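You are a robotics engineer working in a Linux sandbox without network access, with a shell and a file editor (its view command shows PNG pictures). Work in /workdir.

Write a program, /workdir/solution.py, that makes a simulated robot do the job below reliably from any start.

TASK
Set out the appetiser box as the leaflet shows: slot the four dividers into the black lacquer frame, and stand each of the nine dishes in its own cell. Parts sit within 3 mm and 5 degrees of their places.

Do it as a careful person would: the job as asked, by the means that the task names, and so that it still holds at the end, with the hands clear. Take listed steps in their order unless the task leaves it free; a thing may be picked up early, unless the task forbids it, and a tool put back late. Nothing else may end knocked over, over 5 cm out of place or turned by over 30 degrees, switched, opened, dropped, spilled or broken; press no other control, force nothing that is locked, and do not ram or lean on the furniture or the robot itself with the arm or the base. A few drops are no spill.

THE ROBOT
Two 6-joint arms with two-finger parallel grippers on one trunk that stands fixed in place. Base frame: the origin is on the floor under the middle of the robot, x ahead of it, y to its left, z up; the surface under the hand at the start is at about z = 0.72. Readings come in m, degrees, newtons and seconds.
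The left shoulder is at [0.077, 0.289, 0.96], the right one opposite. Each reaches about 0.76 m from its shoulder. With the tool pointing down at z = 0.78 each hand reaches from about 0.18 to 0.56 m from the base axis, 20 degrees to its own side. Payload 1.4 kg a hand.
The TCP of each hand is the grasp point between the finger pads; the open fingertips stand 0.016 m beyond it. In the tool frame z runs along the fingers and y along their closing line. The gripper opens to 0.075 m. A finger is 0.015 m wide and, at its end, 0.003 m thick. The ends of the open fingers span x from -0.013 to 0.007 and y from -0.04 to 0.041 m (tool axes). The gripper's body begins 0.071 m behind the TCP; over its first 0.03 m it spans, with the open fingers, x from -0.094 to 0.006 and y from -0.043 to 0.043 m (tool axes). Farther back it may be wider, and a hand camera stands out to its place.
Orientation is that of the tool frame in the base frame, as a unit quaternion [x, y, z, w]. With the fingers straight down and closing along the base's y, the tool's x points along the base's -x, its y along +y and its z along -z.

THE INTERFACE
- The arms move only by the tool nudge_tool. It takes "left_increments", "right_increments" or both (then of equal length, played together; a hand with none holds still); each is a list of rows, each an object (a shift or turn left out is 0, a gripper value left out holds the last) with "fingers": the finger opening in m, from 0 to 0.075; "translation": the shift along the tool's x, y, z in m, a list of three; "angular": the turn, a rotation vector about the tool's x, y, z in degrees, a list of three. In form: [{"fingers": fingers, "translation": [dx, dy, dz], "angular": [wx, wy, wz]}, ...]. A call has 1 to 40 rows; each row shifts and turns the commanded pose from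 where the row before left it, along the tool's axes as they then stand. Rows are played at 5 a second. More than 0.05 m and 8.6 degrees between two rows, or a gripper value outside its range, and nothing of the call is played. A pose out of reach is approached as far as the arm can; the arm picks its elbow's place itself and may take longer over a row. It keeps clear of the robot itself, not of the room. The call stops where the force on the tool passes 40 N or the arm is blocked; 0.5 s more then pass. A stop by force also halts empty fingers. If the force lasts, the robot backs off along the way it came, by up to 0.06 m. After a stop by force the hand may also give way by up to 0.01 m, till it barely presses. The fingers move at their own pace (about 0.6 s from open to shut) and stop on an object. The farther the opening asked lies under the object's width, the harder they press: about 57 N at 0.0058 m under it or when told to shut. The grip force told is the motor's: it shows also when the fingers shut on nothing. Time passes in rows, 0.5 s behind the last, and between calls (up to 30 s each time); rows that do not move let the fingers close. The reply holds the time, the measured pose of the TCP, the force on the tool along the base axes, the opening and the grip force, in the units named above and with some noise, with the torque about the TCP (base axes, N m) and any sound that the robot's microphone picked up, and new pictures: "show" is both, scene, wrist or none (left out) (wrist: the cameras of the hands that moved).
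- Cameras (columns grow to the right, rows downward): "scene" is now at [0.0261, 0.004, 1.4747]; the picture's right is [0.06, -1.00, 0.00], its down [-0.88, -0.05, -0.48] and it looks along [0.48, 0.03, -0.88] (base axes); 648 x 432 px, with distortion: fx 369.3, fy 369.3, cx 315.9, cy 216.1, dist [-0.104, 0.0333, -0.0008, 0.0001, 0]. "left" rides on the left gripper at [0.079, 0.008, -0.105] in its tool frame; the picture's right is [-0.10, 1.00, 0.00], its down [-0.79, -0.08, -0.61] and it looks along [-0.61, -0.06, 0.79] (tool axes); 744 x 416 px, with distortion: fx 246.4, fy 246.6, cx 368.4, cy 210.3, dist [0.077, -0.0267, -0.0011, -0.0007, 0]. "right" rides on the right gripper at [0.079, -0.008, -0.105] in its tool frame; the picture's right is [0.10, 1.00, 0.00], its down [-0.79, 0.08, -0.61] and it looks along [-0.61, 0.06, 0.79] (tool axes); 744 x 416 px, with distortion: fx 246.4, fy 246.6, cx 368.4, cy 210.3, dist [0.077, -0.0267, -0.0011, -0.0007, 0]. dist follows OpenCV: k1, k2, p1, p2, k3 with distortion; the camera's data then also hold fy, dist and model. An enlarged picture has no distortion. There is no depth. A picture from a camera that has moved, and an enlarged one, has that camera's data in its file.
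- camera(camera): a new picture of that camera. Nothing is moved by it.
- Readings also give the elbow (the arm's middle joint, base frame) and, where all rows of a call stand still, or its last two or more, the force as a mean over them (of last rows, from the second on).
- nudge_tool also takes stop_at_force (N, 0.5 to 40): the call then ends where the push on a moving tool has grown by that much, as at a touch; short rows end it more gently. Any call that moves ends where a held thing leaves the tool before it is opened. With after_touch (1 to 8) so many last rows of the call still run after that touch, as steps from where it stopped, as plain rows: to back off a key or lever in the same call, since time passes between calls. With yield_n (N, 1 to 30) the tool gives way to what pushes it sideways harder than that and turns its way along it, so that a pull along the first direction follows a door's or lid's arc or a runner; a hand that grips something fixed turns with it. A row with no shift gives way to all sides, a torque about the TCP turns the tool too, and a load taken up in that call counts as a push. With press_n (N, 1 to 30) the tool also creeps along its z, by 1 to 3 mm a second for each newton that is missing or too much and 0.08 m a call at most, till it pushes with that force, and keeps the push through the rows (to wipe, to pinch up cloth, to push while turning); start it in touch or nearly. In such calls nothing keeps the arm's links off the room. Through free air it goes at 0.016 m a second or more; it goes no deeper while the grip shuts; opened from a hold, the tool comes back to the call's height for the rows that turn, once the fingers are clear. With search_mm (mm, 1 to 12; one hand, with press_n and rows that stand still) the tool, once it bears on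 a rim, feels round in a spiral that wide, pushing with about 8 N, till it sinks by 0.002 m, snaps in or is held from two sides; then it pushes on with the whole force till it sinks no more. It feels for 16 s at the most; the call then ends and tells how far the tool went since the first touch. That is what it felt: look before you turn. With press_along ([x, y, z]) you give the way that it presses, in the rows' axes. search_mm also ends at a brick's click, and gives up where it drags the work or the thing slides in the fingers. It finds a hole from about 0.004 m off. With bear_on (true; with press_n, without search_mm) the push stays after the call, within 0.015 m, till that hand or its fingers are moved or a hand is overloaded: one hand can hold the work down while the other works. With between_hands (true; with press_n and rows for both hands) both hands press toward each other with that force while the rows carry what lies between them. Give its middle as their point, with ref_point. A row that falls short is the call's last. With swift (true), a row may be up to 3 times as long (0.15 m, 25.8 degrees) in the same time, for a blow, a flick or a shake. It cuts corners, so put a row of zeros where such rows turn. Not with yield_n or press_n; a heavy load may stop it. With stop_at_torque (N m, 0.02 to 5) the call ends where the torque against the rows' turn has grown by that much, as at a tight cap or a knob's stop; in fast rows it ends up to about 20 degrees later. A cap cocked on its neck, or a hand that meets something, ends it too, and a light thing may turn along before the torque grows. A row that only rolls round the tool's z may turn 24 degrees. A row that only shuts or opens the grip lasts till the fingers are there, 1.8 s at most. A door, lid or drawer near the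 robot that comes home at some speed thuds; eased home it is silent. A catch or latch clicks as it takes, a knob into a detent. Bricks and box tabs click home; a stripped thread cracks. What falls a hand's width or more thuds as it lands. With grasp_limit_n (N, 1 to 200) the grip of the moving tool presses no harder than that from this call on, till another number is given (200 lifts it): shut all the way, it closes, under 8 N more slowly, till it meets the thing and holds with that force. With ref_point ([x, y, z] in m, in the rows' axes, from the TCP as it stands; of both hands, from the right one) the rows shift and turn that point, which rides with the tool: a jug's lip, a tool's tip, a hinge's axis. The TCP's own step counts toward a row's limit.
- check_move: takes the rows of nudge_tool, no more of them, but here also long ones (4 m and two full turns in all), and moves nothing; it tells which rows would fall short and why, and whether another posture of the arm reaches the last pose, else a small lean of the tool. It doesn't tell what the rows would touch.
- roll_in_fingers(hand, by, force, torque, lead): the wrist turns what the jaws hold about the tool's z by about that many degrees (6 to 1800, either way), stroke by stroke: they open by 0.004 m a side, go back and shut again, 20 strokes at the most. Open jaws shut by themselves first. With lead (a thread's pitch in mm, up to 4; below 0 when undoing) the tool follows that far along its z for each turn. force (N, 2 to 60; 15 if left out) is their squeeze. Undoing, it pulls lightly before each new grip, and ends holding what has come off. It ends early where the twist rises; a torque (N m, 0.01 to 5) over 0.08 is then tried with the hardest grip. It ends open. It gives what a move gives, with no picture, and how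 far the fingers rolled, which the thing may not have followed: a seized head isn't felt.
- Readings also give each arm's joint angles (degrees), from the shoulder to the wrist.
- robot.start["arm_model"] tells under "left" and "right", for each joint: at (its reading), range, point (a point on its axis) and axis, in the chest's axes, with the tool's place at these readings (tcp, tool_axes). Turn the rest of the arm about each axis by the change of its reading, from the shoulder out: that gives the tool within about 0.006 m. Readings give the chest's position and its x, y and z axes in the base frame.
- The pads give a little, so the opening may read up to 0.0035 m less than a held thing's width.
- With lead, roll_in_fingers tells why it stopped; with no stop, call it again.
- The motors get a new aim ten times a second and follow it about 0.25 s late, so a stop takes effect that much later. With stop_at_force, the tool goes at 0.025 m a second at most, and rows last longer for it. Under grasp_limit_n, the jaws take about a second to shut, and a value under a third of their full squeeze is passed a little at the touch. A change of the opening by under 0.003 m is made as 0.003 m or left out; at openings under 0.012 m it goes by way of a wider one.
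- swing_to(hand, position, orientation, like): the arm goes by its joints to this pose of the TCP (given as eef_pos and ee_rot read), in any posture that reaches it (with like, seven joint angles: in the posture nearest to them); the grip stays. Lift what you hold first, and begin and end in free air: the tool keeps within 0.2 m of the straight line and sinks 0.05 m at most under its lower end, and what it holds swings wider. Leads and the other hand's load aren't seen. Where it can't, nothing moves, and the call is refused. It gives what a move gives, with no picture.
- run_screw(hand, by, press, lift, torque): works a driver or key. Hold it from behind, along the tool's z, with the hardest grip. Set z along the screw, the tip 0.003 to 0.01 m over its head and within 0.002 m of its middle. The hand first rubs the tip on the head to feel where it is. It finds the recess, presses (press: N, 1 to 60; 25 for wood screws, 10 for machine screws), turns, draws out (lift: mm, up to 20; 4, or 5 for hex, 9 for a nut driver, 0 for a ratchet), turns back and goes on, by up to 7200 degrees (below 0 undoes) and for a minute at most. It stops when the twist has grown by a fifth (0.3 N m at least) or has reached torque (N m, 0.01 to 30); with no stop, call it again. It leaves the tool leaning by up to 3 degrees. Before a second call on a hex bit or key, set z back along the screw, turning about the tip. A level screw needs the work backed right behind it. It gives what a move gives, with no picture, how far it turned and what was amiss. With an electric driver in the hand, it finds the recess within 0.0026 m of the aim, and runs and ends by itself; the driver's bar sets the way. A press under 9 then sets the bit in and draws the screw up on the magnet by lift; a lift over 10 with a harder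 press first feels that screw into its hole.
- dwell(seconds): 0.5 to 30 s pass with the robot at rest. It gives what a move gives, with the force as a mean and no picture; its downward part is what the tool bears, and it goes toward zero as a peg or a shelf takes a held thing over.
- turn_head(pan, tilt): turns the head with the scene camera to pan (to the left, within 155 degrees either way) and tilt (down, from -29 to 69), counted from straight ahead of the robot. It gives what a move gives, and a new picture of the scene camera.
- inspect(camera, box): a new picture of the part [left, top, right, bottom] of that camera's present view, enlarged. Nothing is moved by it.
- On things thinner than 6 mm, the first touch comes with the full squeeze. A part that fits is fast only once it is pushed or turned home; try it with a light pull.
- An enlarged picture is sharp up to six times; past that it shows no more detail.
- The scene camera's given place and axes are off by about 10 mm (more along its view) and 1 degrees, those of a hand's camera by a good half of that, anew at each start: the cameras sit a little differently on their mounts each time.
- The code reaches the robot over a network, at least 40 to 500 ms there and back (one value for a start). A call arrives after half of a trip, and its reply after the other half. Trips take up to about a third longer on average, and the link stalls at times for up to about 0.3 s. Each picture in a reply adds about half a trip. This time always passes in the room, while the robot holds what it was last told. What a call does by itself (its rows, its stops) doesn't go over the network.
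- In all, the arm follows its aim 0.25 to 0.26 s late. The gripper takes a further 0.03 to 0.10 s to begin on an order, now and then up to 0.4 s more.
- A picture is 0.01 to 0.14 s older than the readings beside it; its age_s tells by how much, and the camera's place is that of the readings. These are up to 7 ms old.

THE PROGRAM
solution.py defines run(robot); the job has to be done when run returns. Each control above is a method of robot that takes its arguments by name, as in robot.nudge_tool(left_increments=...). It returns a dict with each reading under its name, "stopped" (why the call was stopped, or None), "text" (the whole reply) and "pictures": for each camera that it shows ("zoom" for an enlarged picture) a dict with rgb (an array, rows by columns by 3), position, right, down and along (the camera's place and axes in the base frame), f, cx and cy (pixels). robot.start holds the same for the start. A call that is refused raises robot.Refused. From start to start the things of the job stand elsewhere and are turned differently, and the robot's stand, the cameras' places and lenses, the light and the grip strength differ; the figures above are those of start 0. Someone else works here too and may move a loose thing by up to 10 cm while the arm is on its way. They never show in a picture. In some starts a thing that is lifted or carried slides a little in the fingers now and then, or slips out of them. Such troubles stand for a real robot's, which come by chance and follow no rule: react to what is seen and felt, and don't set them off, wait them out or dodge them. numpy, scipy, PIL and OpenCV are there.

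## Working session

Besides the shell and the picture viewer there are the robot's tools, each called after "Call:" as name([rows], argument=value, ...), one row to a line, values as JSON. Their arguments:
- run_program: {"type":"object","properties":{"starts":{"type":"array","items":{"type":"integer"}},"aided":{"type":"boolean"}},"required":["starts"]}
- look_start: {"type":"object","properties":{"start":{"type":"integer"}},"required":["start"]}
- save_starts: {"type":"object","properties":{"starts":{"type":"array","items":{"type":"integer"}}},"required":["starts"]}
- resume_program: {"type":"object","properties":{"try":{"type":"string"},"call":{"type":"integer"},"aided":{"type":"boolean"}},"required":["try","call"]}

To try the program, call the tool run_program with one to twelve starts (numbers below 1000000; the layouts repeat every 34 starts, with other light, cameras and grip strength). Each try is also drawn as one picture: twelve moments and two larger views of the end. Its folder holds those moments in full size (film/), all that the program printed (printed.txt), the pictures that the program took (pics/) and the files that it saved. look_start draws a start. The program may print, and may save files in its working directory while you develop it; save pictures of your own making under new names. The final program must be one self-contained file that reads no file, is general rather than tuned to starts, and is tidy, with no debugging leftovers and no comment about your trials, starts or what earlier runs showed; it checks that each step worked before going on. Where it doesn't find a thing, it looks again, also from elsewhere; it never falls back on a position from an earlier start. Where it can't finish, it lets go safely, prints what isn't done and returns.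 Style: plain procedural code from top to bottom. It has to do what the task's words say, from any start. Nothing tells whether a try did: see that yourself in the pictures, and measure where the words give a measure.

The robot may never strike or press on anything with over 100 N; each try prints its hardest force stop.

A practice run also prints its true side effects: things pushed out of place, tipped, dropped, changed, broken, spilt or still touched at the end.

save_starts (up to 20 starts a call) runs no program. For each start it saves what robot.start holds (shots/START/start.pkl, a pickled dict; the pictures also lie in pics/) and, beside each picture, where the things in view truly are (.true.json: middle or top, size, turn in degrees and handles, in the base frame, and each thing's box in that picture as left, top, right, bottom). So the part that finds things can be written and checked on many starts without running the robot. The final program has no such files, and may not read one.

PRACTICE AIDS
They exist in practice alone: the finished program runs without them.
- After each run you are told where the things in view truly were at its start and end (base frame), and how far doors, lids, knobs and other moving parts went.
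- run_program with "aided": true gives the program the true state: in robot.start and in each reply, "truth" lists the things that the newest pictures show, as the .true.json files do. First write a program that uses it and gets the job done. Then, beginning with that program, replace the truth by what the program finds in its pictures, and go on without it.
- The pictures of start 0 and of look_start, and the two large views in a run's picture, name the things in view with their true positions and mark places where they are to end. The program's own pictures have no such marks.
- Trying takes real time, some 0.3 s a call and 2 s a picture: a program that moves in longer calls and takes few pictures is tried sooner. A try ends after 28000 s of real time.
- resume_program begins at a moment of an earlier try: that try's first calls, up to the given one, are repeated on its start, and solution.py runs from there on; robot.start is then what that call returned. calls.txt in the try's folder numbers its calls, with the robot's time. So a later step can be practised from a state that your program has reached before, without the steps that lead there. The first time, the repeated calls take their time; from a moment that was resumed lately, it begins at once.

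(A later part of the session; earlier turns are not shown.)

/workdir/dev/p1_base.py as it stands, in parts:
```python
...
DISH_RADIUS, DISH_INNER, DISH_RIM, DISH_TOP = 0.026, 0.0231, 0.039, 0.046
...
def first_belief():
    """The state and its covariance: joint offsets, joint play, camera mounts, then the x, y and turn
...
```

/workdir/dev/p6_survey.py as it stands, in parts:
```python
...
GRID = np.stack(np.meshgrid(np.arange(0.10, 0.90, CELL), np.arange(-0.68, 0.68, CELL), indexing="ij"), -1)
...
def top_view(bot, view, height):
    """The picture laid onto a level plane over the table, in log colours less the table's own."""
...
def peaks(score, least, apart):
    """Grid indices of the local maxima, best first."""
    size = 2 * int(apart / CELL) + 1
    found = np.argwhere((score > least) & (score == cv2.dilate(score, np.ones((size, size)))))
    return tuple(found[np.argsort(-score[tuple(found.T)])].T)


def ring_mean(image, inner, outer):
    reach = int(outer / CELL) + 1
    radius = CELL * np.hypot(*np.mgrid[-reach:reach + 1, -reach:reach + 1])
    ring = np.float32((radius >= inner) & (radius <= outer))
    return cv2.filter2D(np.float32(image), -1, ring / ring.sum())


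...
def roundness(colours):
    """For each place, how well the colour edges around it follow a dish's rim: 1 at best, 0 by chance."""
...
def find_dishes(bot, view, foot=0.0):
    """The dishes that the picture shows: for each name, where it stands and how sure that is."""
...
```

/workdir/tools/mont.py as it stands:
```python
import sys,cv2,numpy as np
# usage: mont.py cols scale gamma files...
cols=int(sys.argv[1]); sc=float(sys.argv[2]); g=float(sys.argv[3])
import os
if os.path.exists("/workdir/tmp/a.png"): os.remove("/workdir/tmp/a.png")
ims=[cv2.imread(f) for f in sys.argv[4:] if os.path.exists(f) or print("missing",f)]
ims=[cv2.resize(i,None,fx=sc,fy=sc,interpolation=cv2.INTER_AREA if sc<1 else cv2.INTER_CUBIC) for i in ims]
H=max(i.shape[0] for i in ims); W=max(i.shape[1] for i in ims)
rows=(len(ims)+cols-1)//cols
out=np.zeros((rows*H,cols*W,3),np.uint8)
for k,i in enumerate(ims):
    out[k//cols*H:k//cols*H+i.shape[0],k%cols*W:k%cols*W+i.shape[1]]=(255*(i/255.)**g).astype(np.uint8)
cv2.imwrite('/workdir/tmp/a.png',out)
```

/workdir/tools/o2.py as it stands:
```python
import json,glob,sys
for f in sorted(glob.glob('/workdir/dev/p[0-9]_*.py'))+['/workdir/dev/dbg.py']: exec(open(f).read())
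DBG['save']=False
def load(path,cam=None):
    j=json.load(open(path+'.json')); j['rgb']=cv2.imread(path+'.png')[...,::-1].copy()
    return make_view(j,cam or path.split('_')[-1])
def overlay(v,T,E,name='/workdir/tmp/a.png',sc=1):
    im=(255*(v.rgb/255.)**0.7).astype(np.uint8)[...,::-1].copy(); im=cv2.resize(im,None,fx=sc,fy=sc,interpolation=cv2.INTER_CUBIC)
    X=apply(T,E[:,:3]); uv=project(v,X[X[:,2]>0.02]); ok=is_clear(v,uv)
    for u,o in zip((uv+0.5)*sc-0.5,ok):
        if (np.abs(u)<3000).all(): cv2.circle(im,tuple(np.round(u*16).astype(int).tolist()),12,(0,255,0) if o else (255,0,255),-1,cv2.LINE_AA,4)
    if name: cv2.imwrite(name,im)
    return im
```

View /workdir/tmp/a.png

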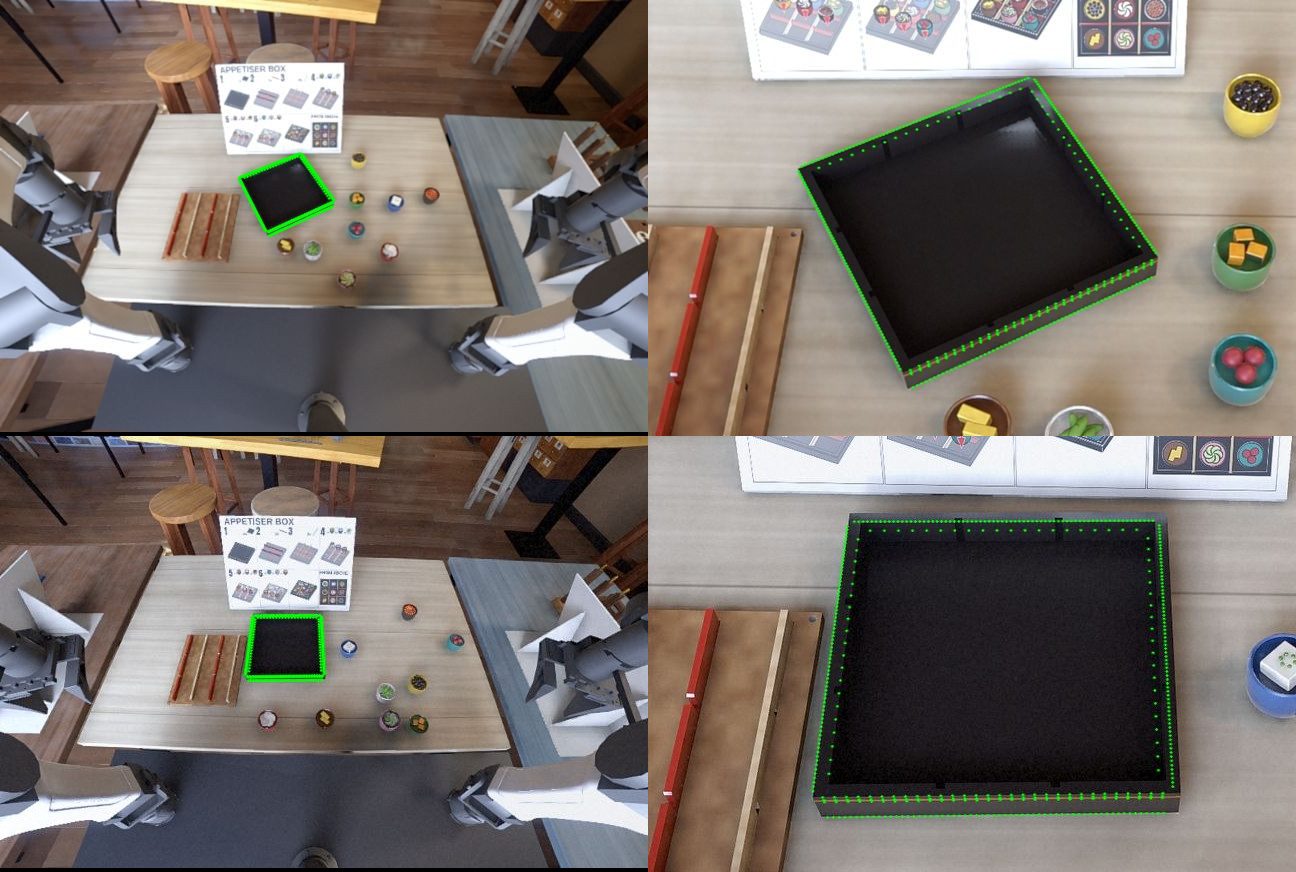

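```bash
cd /workdir && grep -v "^      #" runs/025_start102/log.txt | awk '/== edamame/{c++} c>=1 && c<=3' | grep -v "frame_" | sed 's/  */ /g' | cut -c1-150 | head -48; cat > tmp/t4.py <<'EOF'
exec(open('/workdir/tools/o2.py').read())
state,cov=first_belief(); bot=SimpleNamespace(state=state,cov=cov)
for d in ('025_start102','025_start103'):
  f=sorted(glob.glob(f'/workdir/runs/{d}/pics/*_scene.json'))[2]
  v=load(f[:-5]); r=find_dishes(bot,v); print({k:(s.round(2).tolist(),round(float(u),1)) for k,(s,u) in r.items()})
  colours, valid = top_view(bot, v, DISH_RIM); round_ = roundness(colours) * (ring_mean(valid, 0, 0.028) > 0.8)
  spots = peaks(round_, 0.15, 0.024); print(np.c_[GRID[spots],round_[spots]][:13].round(2).tolist())
EOF
python3 tmp/t4.py
```

```text
== edamame [ 0.4325 -0.0177 0.0039]
 [106] standing_dish_l found=103 share=0.86 surprise=1.0/1.0
 set edamame left namespace(spot=array([0.5055, 0.0559]), tilt=15, take_yaw=-18.670044777675365, put_yaw=-28.71724188180592)
 [107] standing_dish_l found=98 share=0.82 surprise=0.8/0.8
 [108] standing_dish_l found=79 share=0.66 surprise=1.0/1.0
 close [-0.28 0.23 40.99 0. 14.62 -0.25]
 [110] held_dish_l found=61 share=0.70 surprise=4.4/1.6
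 miss [ 0.82 3.93 -29.25] held [-3.88 -0.05 2.87 0.13 1.24 -0. ] True True
 [112] held_dish_l found=62 share=0.71 surprise=3.2/0.7
 miss [ 1.98 -0.34 -1.19] held [-3.1 -0.1 4.27 0.05 1.09 -0. ] True True
 [114] held_dish_l found=65 share=0.75 surprise=2.6/0.5
 miss [-1.16 0.97 -3.91] held [-4.25 -0.12 3.84 0.01 0.82 -0. ] True True
 [116] held_dish_l found=62 share=0.71 surprise=0.6/0.1
 miss [ 2.32 -2.4 -0.1 ] held [-4.05 -0.11 4.04 -0. 0.76 -0. ] True True
 survey right (0, 68) 9 [0, 0] [ 0.4327 -0.0177 0.0037]
 [118] standing_dish_s found=43 share=0.36 surprise=1.1/1.1
== edamame [ 0.4327 -0.0177 0.0037]
 [119] standing_dish_l found=103 share=0.86 surprise=0.5/0.5
 set edamame left namespace(spot=array([0.5058, 0.0559]), tilt=15, take_yaw=-28.372996717286206, put_yaw=-28.704494480866725)
 [120] standing_dish_l found=95 share=0.79 surprise=0.7/0.7
 [121] standing_dish_l found=79 share=0.70 surprise=1.3/1.3
 close [ 0.38 0.9 41.99 -0. 14.74 0.29]
 [123] held_dish_l found=60 share=0.69 surprise=5.5/2.1
 miss [ -3.88 1.09 -28.33] held [-5.37 -0.06 3.72 -0.19 0.18 0. ] True True
 [125] held_dish_l found=60 share=0.68 surprise=0.5/0.3
 miss [ 0.11 -1.15 -4.22] held [-5.34 -0.15 3.78 -0.22 0.15 0. ] True True
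 [127] held_dish_l found=59 share=0.67 surprise=0.8/0.3
 miss [ 1.68 -0.08 -2.63] held [-5.39 -0.07 3.71 -0.27 0.24 0. ] True True
 [129] held_dish_l found=60 share=0.68 surprise=0.3/0.2
 miss [ 0.45 0.57 -3.81] held [-5.4 -0.04 3.71 -0.28 0.22 0. ] True True
 survey right (0, 68) 9 [0, 0] [ 0.4328 -0.0178 0.0032]
 [131] standing_dish_s found=53 share=0.44 surprise=1.4/1.4
== edamame [ 0.4328 -0.0178 0.0032]
 [132] standing_dish_l found=102 share=0.85 surprise=0.7/0.7
 set edamame left namespace(spot=array([0.5059, 0.0558]), tilt=15, take_yaw=-28.378798391535366, put_yaw=-28.708807295783465)
 [133] standing_dish_l found=92 share=0.77 surprise=0.5/0.5
 [134] standing_dish_l found=85 share=0.73 surprise=1.4/1.4
 close [-1.31 0.4 42.39 -0. 14.74 0.22]
 [136] held_dish_l found=62 share=0.68 surprise=5.8/2.2
 miss [ -3.1 3.5 -28.19] held [-4.61 -0.17 5.14 -0.16 0.43 0. ] True True
 [138] held_dish_l found=62 share=0.68 surprise=0.5/0.2
 miss [ 1.18 1.23 -4.9 ] held [-4.79 -0.12 5.02 -0.13 0.39 0. ] True True
 [140] held_dish_l found=62 share=0.68 surprise=1.9/0.3
 miss [ 1.93 -1.32 -1.92] held [-4.16 -0.1 5.65 -0.12 0.57 0. ] True True
 [142] held_dish_l found=61 share=0.67 surprise=1.7/0.4
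 miss [-2.58 1.32 -5.99] held [-4.88 -0.05 5.28 -0.12 0.47 0. ] True True
 survey right (0, 68) 9 [0, 0] [ 0.433 -0.0178 0.0029]
 [144] standing_dish_s found=49 share=0.41 surprise=1.8/1.8
{'edamame': ([0.37, 0.01], 5.9), 'tofu': ([0.54, -0.25], 5.7), 'pumpkin': ([0.55, -0.13], 6.7), 'black bean': ([0.72, -0.15], 7.5), 'radish': ([0.37, -0.21], 5.3), 'roe': ([0.57, -0.37], 7.7), 'omelette': ([0.38, 0.09], 8.6), 'plum': ([0.44, -0.12], 8.1)}
[[0.44, -0.12, 0.84], [0.72, -0.15, 0.84], [0.55, -0.13, 0.82], [0.57, -0.37, 0.82], [0.38, 0.09, 0.79], [0.54, -0.25, 0.68], [0.37, -0.21, 0.62], [0.37, 0.01, 0.6], [0.67, 0.07, 0.57], [0.79, -0.02, 0.44], [0.28, -0.08, 0.44], [0.22, 0.65, 0.42], [0.36, 0.35, 0.4]]
{'edamame': ([0.34, -0.2], 6.3), 'tofu': ([0.5, -0.11], 8.1), 'pumpkin': ([0.25, -0.28], 3.7), 'black bean': ([0.37, -0.31], 7.9), 'radish': ([0.26, 0.13], 6.1), 'roe': ([0.66, -0.33], 6.0), 'omelette': ([0.27, -0.02], 5.5), 'cucumber': ([0.26, -0.21], 5.0), 'plum': ([0.53, -0.47], 8.0)}
[[0.53, -0.47, 0.8], [0.37, -0.31, 0.76], [0.5, -0.11, 0.72], [0.66, -0.33, 0.71], [0.27, -0.02, 0.66], [0.25, -0.28, 0.65], [0.26, 0.13, 0.63], [0.26, -0.21, 0.63], [0.34, -0.2, 0.57], [0.7, -0.08, 0.47], [0.79, -0.11, 0.43], [0.79, -0.03, 0.41], [0.53, 0.28, 0.4]]
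```

```bash
cd /workdir && python3 tools/mont.py 3 0.7 1 runs/025_start102/d118*.jpg runs/025_start102/d131*.jpg runs/025_start102/d116*.jpg $(ls runs/025_start103/d*standing_dish_s0.jpg | tail -9 | head -3) $(ls runs/025_start103/d*standing_dish_s0.jpg | tail -6); grep HEAD runs/025_start103/log.txt | tail -9 | sed 's/  */ /g' | tr '\n' ' '
```

```text
 HEAD edamame [-1.72 0.48 0. ]  HEAD tofu [ 0.1 -0.5 0. ]  HEAD pumpkin [ 1.7 -0.23 0. ]  HEAD black bean [1.22 0.85 0. ]  HEAD radish [-1.26 -0.05 0. ]  HEAD roe [-1.61 -0.4 0. ]  HEAD omelette [0.55 0.37 0. ]  HEAD cucumber [-0.28 0.51 0. ]  HEAD plum [-1.51 0.49 0. ] 
```

View /workdir/tmp/a.png

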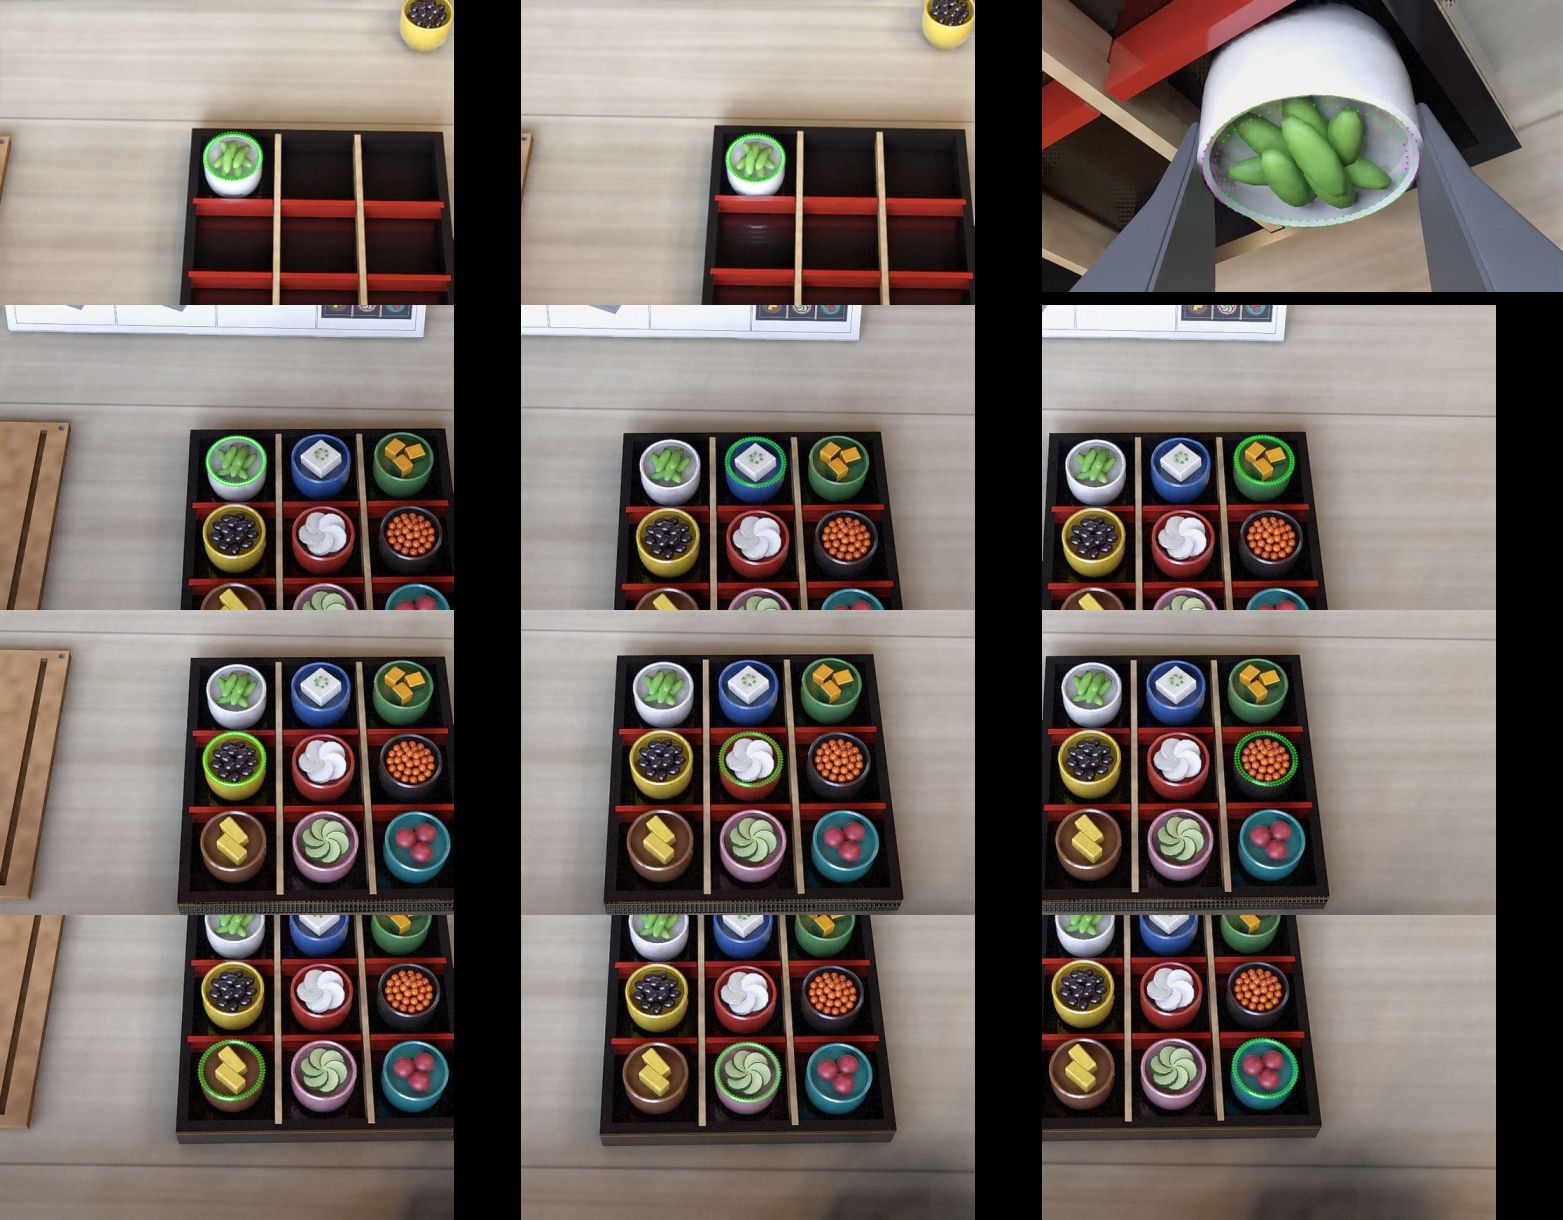

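```bash
cd /workdir && awk '/== edamame/{c++} c==1' runs/025_start102/log.txt | grep -E "carry_dish|miss|frame_l|grip" | sed 's/  */ /g; s/\[.carry_dish., //' | cut -c1-150 | head -22; python3 - <<'EOF'
import json,glob
f=sorted(glob.glob('/workdir/shots/0/pics/*scene.true.json'))[0]
j=json.load(open(f)); j=j['things'] if isinstance(j,dict) and 'things' in j else j
print(j[0]); print(j[6])
EOF
ls runs/025_start102 | grep -v "^[df][0-9]"; ls runs/025_start102/pics | sed 's/^[0-9]*_//' | sort | uniq -c
```

```text
 #563 1030.4s l ['grip', 'close_on_dish'] 1 p=[0.3464, 0.1917, 0.7644] w=0.051 g=25.8 F=[-1.1, 0.3, 4.1] 
 #564 1031.8s l 'bring_dish'] 3 p=[0.3456, 0.1925, 0.7731] w=0.051 g=25.0 F=[0.5, -0.1, -2.6] 
 #565 1034.8s l 'bring_dish'] 11 p=[0.5091, 0.0419, 0.8362] w=0.051 g=25.2 F=[-4.5, 2.5, 0.5] 
 #566 1036.2s l 'bring_dish'] 3 p=[0.5098, 0.0433, 0.8055] w=0.051 g=25.6 F=[1.0, 0.0, -0.1] 
 [109] frame_l found=318 share=0.92 surprise=1.7/0.9
 miss [ 0.82 3.93 -29.25] held [-3.88 -0.05 2.87 0.13 1.24 -0. ] True True
 #569 1039.7s l 'put_in_cell'] 4 p=[0.5085, 0.0476, 0.7792] w=0.051 g=25.4 F=[2.6, -1.8, -1.1] 
 [111] frame_l found=279 share=0.88 surprise=0.3/0.2
 miss [ 1.98 -0.34 -1.19] held [-3.1 -0.1 4.27 0.05 1.09 -0. ] True True
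 #572 1042.1s l 'put_in_cell'] 1 p=[0.5105, 0.0474, 0.781] w=0.051 g=25.4 F=[-3.4, 1.7, -1.2] 
 [113] frame_l found=290 share=0.89 surprise=0.3/0.2
 miss [-1.16 0.97 -3.91] held [-4.25 -0.12 3.84 0.01 0.82 -0. ] True True
 #575 1044.6s l 'put_in_cell'] 1 p=[0.5077, 0.0502, 0.7777] w=0.051 g=25.4 F=[4.2, -2.2, -2.0] 
 [115] frame_l found=279 share=0.88 surprise=0.6/0.4
 miss [ 2.32 -2.4 -0.1 ] held [-4.05 -0.11 4.04 -0. 0.76 -0. ] True True
 #578 1047.6s l 'stand_dish'] 4 p=[0.5109, 0.0482, 0.7759] w=0.051 g=25.4 F=[-0.5, 0.1, 0.6] 
 #579 1048.8s l ['grip', 'stand_dish'] 1 p=[0.512, 0.0481, 0.7763] w=0.063 g=0.0 F=[-2.6, 2.2, 0.4] 
{'name': 'lacquer frame', 'centre': [0.568, 0.118, 0.735], 'size': [0.234, 0.234, 0.03], 'yaw': -61.0, 'tilt': 0, 'foot_top_z': [0.72, 0.75], 'box': [239, 116, 349, 226]}
{'name': 'tofu dish', 'centre': [0.521, -0.239, 0.742], 'size': [0.052, 0.052, 0.045], 'yaw': 68.0, 'tilt': 0, 'foot_top_z': [0.72, 0.765], 'box': [419, 176, 443, 198]}
calls.txt
film
film.png
log.txt
pics
printed.txt
solution.py
    227 left.json
    227 left.png
    112 right.json
    112 right.png
    362 scene.json
    362 scene.png
    270 zoom.json
    270 zoom.png
```

```bash
cd /workdir && python3 - <<'EOF'
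import glob,cv2,json,numpy as np
fs=sorted(glob.glob('runs/025_start103/pics/*_zoom.png'))
ims=[]
for f in fs[-9:]:
    im=cv2.imread(f); h,w=im.shape[:2]; ims.append(cv2.resize(im[h//2-60:h//2+70,w//2-60:w//2+60],None,fx=2.4,fy=2.4,interpolation=cv2.INTER_CUBIC))
top=np.hstack(ims[:5]); mid=np.hstack(ims[5:]+[ims[0]*0])
hs=[f for f in fs if json.load(open(f[:-3]+'json'))['position'][2]<1.2][-12:]
sel=[hs[i] for i in (0,1,6)]
bot=np.hstack([cv2.resize(cv2.imread(f)[:,112:632],(480,384),interpolation=cv2.INTER_AREA) for f in sel])
cv2.imwrite('tmp/a.png',(255*(np.vstack([top,mid,bot])/255.)**0.7).astype(np.uint8))
EOF
```

```text
(no output)
```

View /workdir/tmp/a.png

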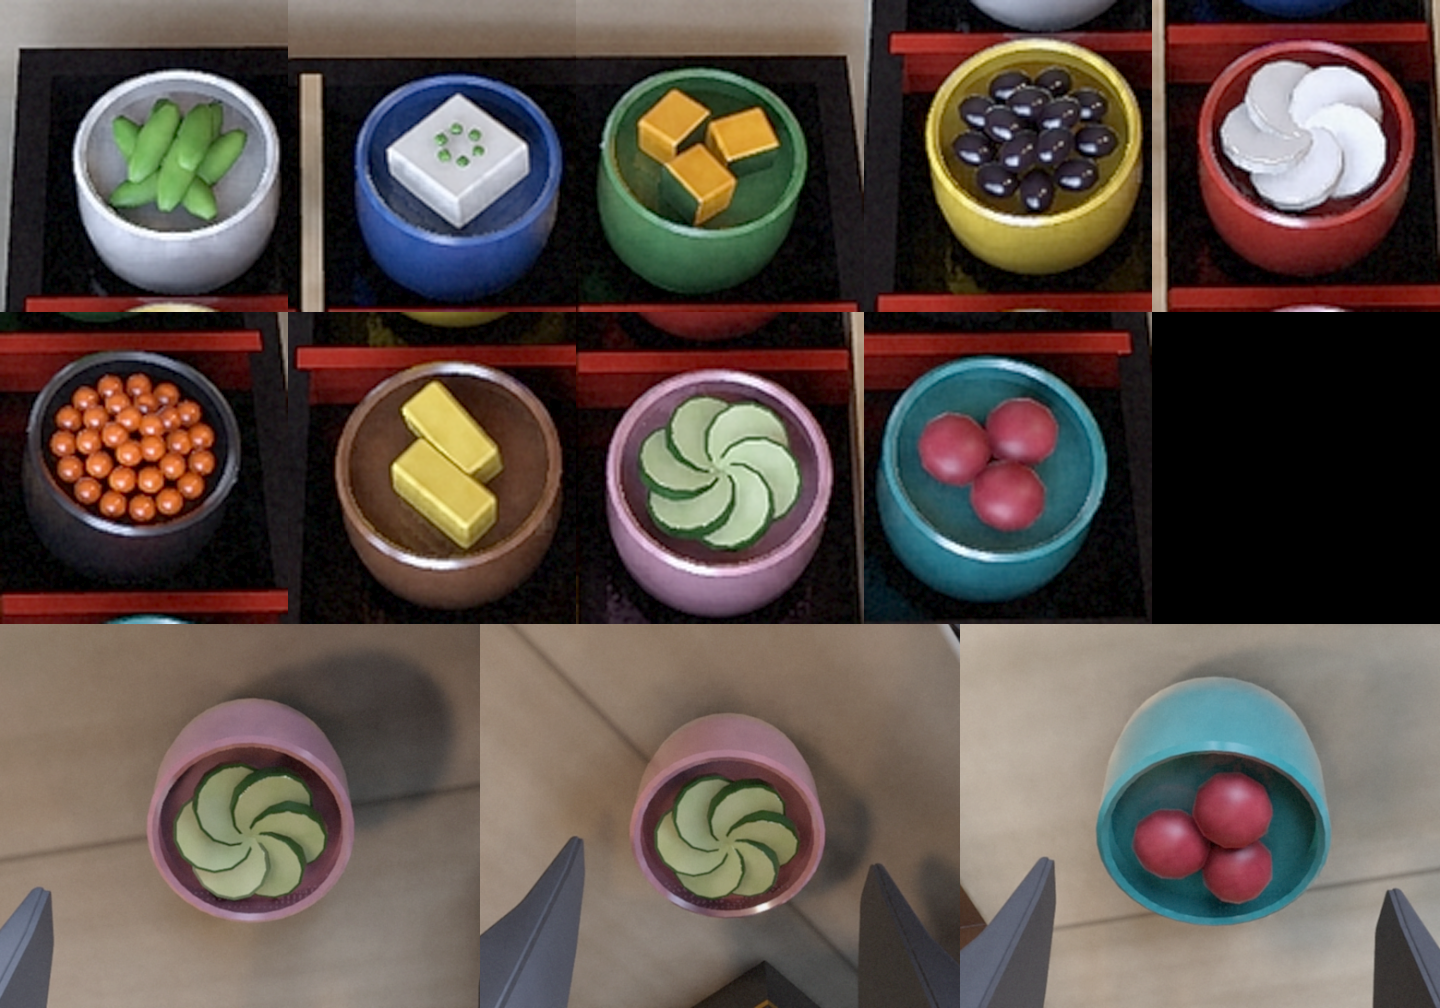

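```bash
cd /workdir && cat > tmp/t5.py <<'EOF'
import numpy as np,re
D={'025_start103':[(427,-17),(391,-18),(427,20),(464,-16),(428,-54),(497,58),(501,-16),(505,-89),(427,57),(427,-17),(428,-91),(353,55),(354,-19),(355,-92)],
'025_start105':[(369,8),(333,10),(371,45),(406,6),(367,-28),(447,77),(442,3),(439,-69),(374,81),(370,10),(366,-65),(301,86),(296,11),(292,-61)],
'025_start107':[(381,29),(344,28),(379,66),(418,30),(382,-8),(452,105),(456,31),(456,-42),(377,103),(380,28),(383,-44),(305,100),(309,27),(311,-46)],
'025_start108':[(448,-25),(411,-27),(447,11),(485,-24),(450,-62),(519,51),(520,-23),(524,-97),(445,47),(450,-25),(452,-98),(374,46),(376,-28),(377,-101)],
'025_start111':[(396,-39),(359,-36),(398,-2),(432,-41),(393,-75),(473,32),(469,-43),(466,-116),(400,36),(396,-39),(392,-111),(328,39),(322,-34),(318,-108)],
'025_start113':[(388,-21),(351,-21),(388,16),(425,-21),(388,-58),(462,52),(461,-22),(460,-95),(388,51),(389,-21),(388,-94),(316,53),(315,-21),(315,-94)],
'025_start114':[(447,-13),(410,-15),(446,23),(483,-12),(448,-50),(519,63),(522,-11),(522,-84),(443,60),(449,-13),(448,-87),(370,57),(373,-16),(376,-90)],
'024_start42':[(443,-27),(407,-26),(444,10),(480,-28),(443,-64),(520,45),(516,-30),(516,-102),(445,48),(445,-28),(442,-100),(372,49),(372,-25),(368,-100)]}
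N=['edamame','tofu','pumpkin','black bean','radish','roe','omelette','cucumber','plum']; E=[]
np.set_printoptions(precision=1,suppress=True,linewidth=150)
for k,P in D.items():
    P=np.array(P,float); L=open(f'runs/{k}/log.txt').read().split('\n')
    yaw=float(re.findall(r'-?\d+\.\d*',[l for l in L if 'survey' in l][-1].split('[')[-1])[2]); c=P[:5].mean(0)
    R=np.array([[np.cos(yaw),-np.sin(yaw)],[np.sin(yaw),np.cos(yaw)]])
    T=(P[5:]-c)@R-73.33*np.array([[1-i//3,1-i%3] for i in range(9)])
    H=np.array([[float(x) for x in re.findall(r'-?\d+\.\d*',[l for l in L if 'HEAD '+n in l][-1])[:2]] for n in N])
    print(k[-3:],'true',np.linalg.norm(T,axis=1),'ex',(H-T)[:,0]); E.append(H-T)
E=np.array(E); print('mean x',E[...,0].mean(0),'y',E[...,1].mean(0),'all',E.mean((0,1)).round(2).tolist(),E.std((0,1)).round(2).tolist())
EOF
python3 tmp/t5.py
```

```text
103 true [2.9 0.3 3.4 0.9 0.4 0.7 0.4 1.1 0.8] ex [ 1.1 -0.2 -1.7  0.7 -0.9 -1.3  0.7 -0.2 -1.5]
105 true [1.8 2.  0.8 1.7 2.  0.1 2.3 0.4 1.1] ex [-1.5 -0.2  0.7 -1.4 -0.8  0.4 -1.  -0.1  0. ]
107 true [3.7 2.9 3.3 4.1 1.3 2.4 3.7 2.7 4.2] ex [ 2.1 -0.1 -2.7  2.3 -0.4 -2.5  2.3 -0.5 -3.1]
108 true [3.1 2.3 2.1 2.7 1.8 3.2 1.3 2.3 2.2] ex [ 0.8 -0.  -1.9  1.  -0.4 -2.5  0.8 -0.2 -2. ]
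111 true [3.2 3.1 3.3 3.4 0.6 2.5 5.4 3.3 4. ] ex [-4.1 -0.7  2.1 -3.4 -0.4  2.7 -3.7 -0.6  2.7]
113 true [1.  1.2 1.7 1.3 1.  0.4 1.7 0.4 0.5] ex [-1.2 -0.4  0.1 -1.  -0.5  0.2 -1.8 -0.1  0.2]
114 true [3.2 3.  3.3 3.8 2.2 1.2 4.5 2.6 4.1] ex [ 2.7 -0.3 -2.9  2.1 -0.5 -2.7  2.4 -0.1 -2.4]
t42 true [3.7 3.2 2.  2.4 1.9 1.6 3.5 2.9 2.3] ex [-2.  -0.4  1.3 -2.5 -0.1  1.1 -2.7 -0.7  1.8]
mean x [-0.2 -0.3 -0.6 -0.3 -0.5 -0.6 -0.4 -0.3 -0.5] y [-0.3 -0.3 -0.2 -0.1 -0.3  0.1 -0.   0.1  0.2] all [-0.41, -0.09] [1.62, 1.56]
```

```bash
cd /workdir && python3 - <<'EOF'
s=open('tmp/t5.py').read()
s=s.replace("for k,P in D.items():","for (k,P),Y in zip(D.items(),(1.3,-3,2,2,-3,0,2,-1)):").replace("c=P[:5].mean(0)","c=P[:5].mean(0); yaw=np.radians(Y)")
open('tmp/t5.py','w').write(s)
EOF
python3 tmp/t5.py
```

```text
103 true [2.  0.7 2.6 1.4 0.4 1.3 0.7 0.3 0.8] ex [ 0.3 -0.2 -0.9 -0.1 -0.9 -0.5 -0.  -0.2 -0.8]
105 true [0.9 1.4 0.4 1.1 2.  0.6 1.4 1.  0.2] ex [-0.9 -0.2  0.1 -0.8 -0.8 -0.3 -0.4 -0.1 -0.6]
107 true [0.5 2.  0.7 1.4 1.3 0.5 0.3 1.6 1.3] ex [-0.7 -0.1  0.  -0.5 -0.3  0.3 -0.5 -0.5 -0.3]
108 true [0.6 1.5 0.9 1.1 1.8 1.4 1.8 1.1 0.5] ex [-1.1 -0.1  0.  -0.9 -0.4 -0.6 -1.2 -0.2 -0. ]
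111 true [1.3 0.6 1.1 1.5 0.6 0.9 1.9 0.8 0.5] ex [-1.5 -0.8 -0.5 -0.7 -0.4  0.1 -1.  -0.5  0.2]
113 true [0.7 1.1 1.5 1.3 1.  0.3 1.5 0.3 0.5] ex [-1.  -0.5 -0.1 -0.8 -0.5 -0.  -1.6 -0.1  0. ]
114 true [1.6 1.9 0.7 1.2 2.2 1.4 1.  0.5 0.8] ex [ 0.1 -0.3 -0.4 -0.4 -0.5 -0.2 -0.1 -0.1  0.2]
t42 true [2.  1.9 0.7 1.7 1.9 0.3 1.5 2.  1.3] ex [-0.6 -0.5 -0.2 -1.  -0.2 -0.3 -1.2 -0.6  0.3]
mean x [-0.7 -0.3 -0.2 -0.7 -0.5 -0.2 -0.8 -0.3 -0.1] y [ 0.1  0.2  0.2 -0.2 -0.3  0.1 -0.4 -0.3 -0.2] all [-0.41, -0.09] [0.43, 0.41]
```

```bash
cd /workdir && python3 - <<'EOF'
import glob,cv2,json,numpy as np
def last(d,k,n=1): return sorted(glob.glob(f'runs/{d}/pics/*_{k}.png'))[-n]
def im(f,size=(744,416)): return cv2.resize(cv2.imread(f),size)
a=[im(last('025_start109','right',1)),im(last('025_start109','right',2)),im(last('025_start102','left',1)),im(last('025_start102','zoom',1)),im(last('025_start115','left',2)),im(last('025_start115','zoom',1))]
cv2.imwrite('tmp/a.png',(255*(np.vstack([np.hstack(a[i:i+2]) for i in (0,2,4)])/255.)**0.8).astype(np.uint8))
EOF
```

```text
(no output)
```

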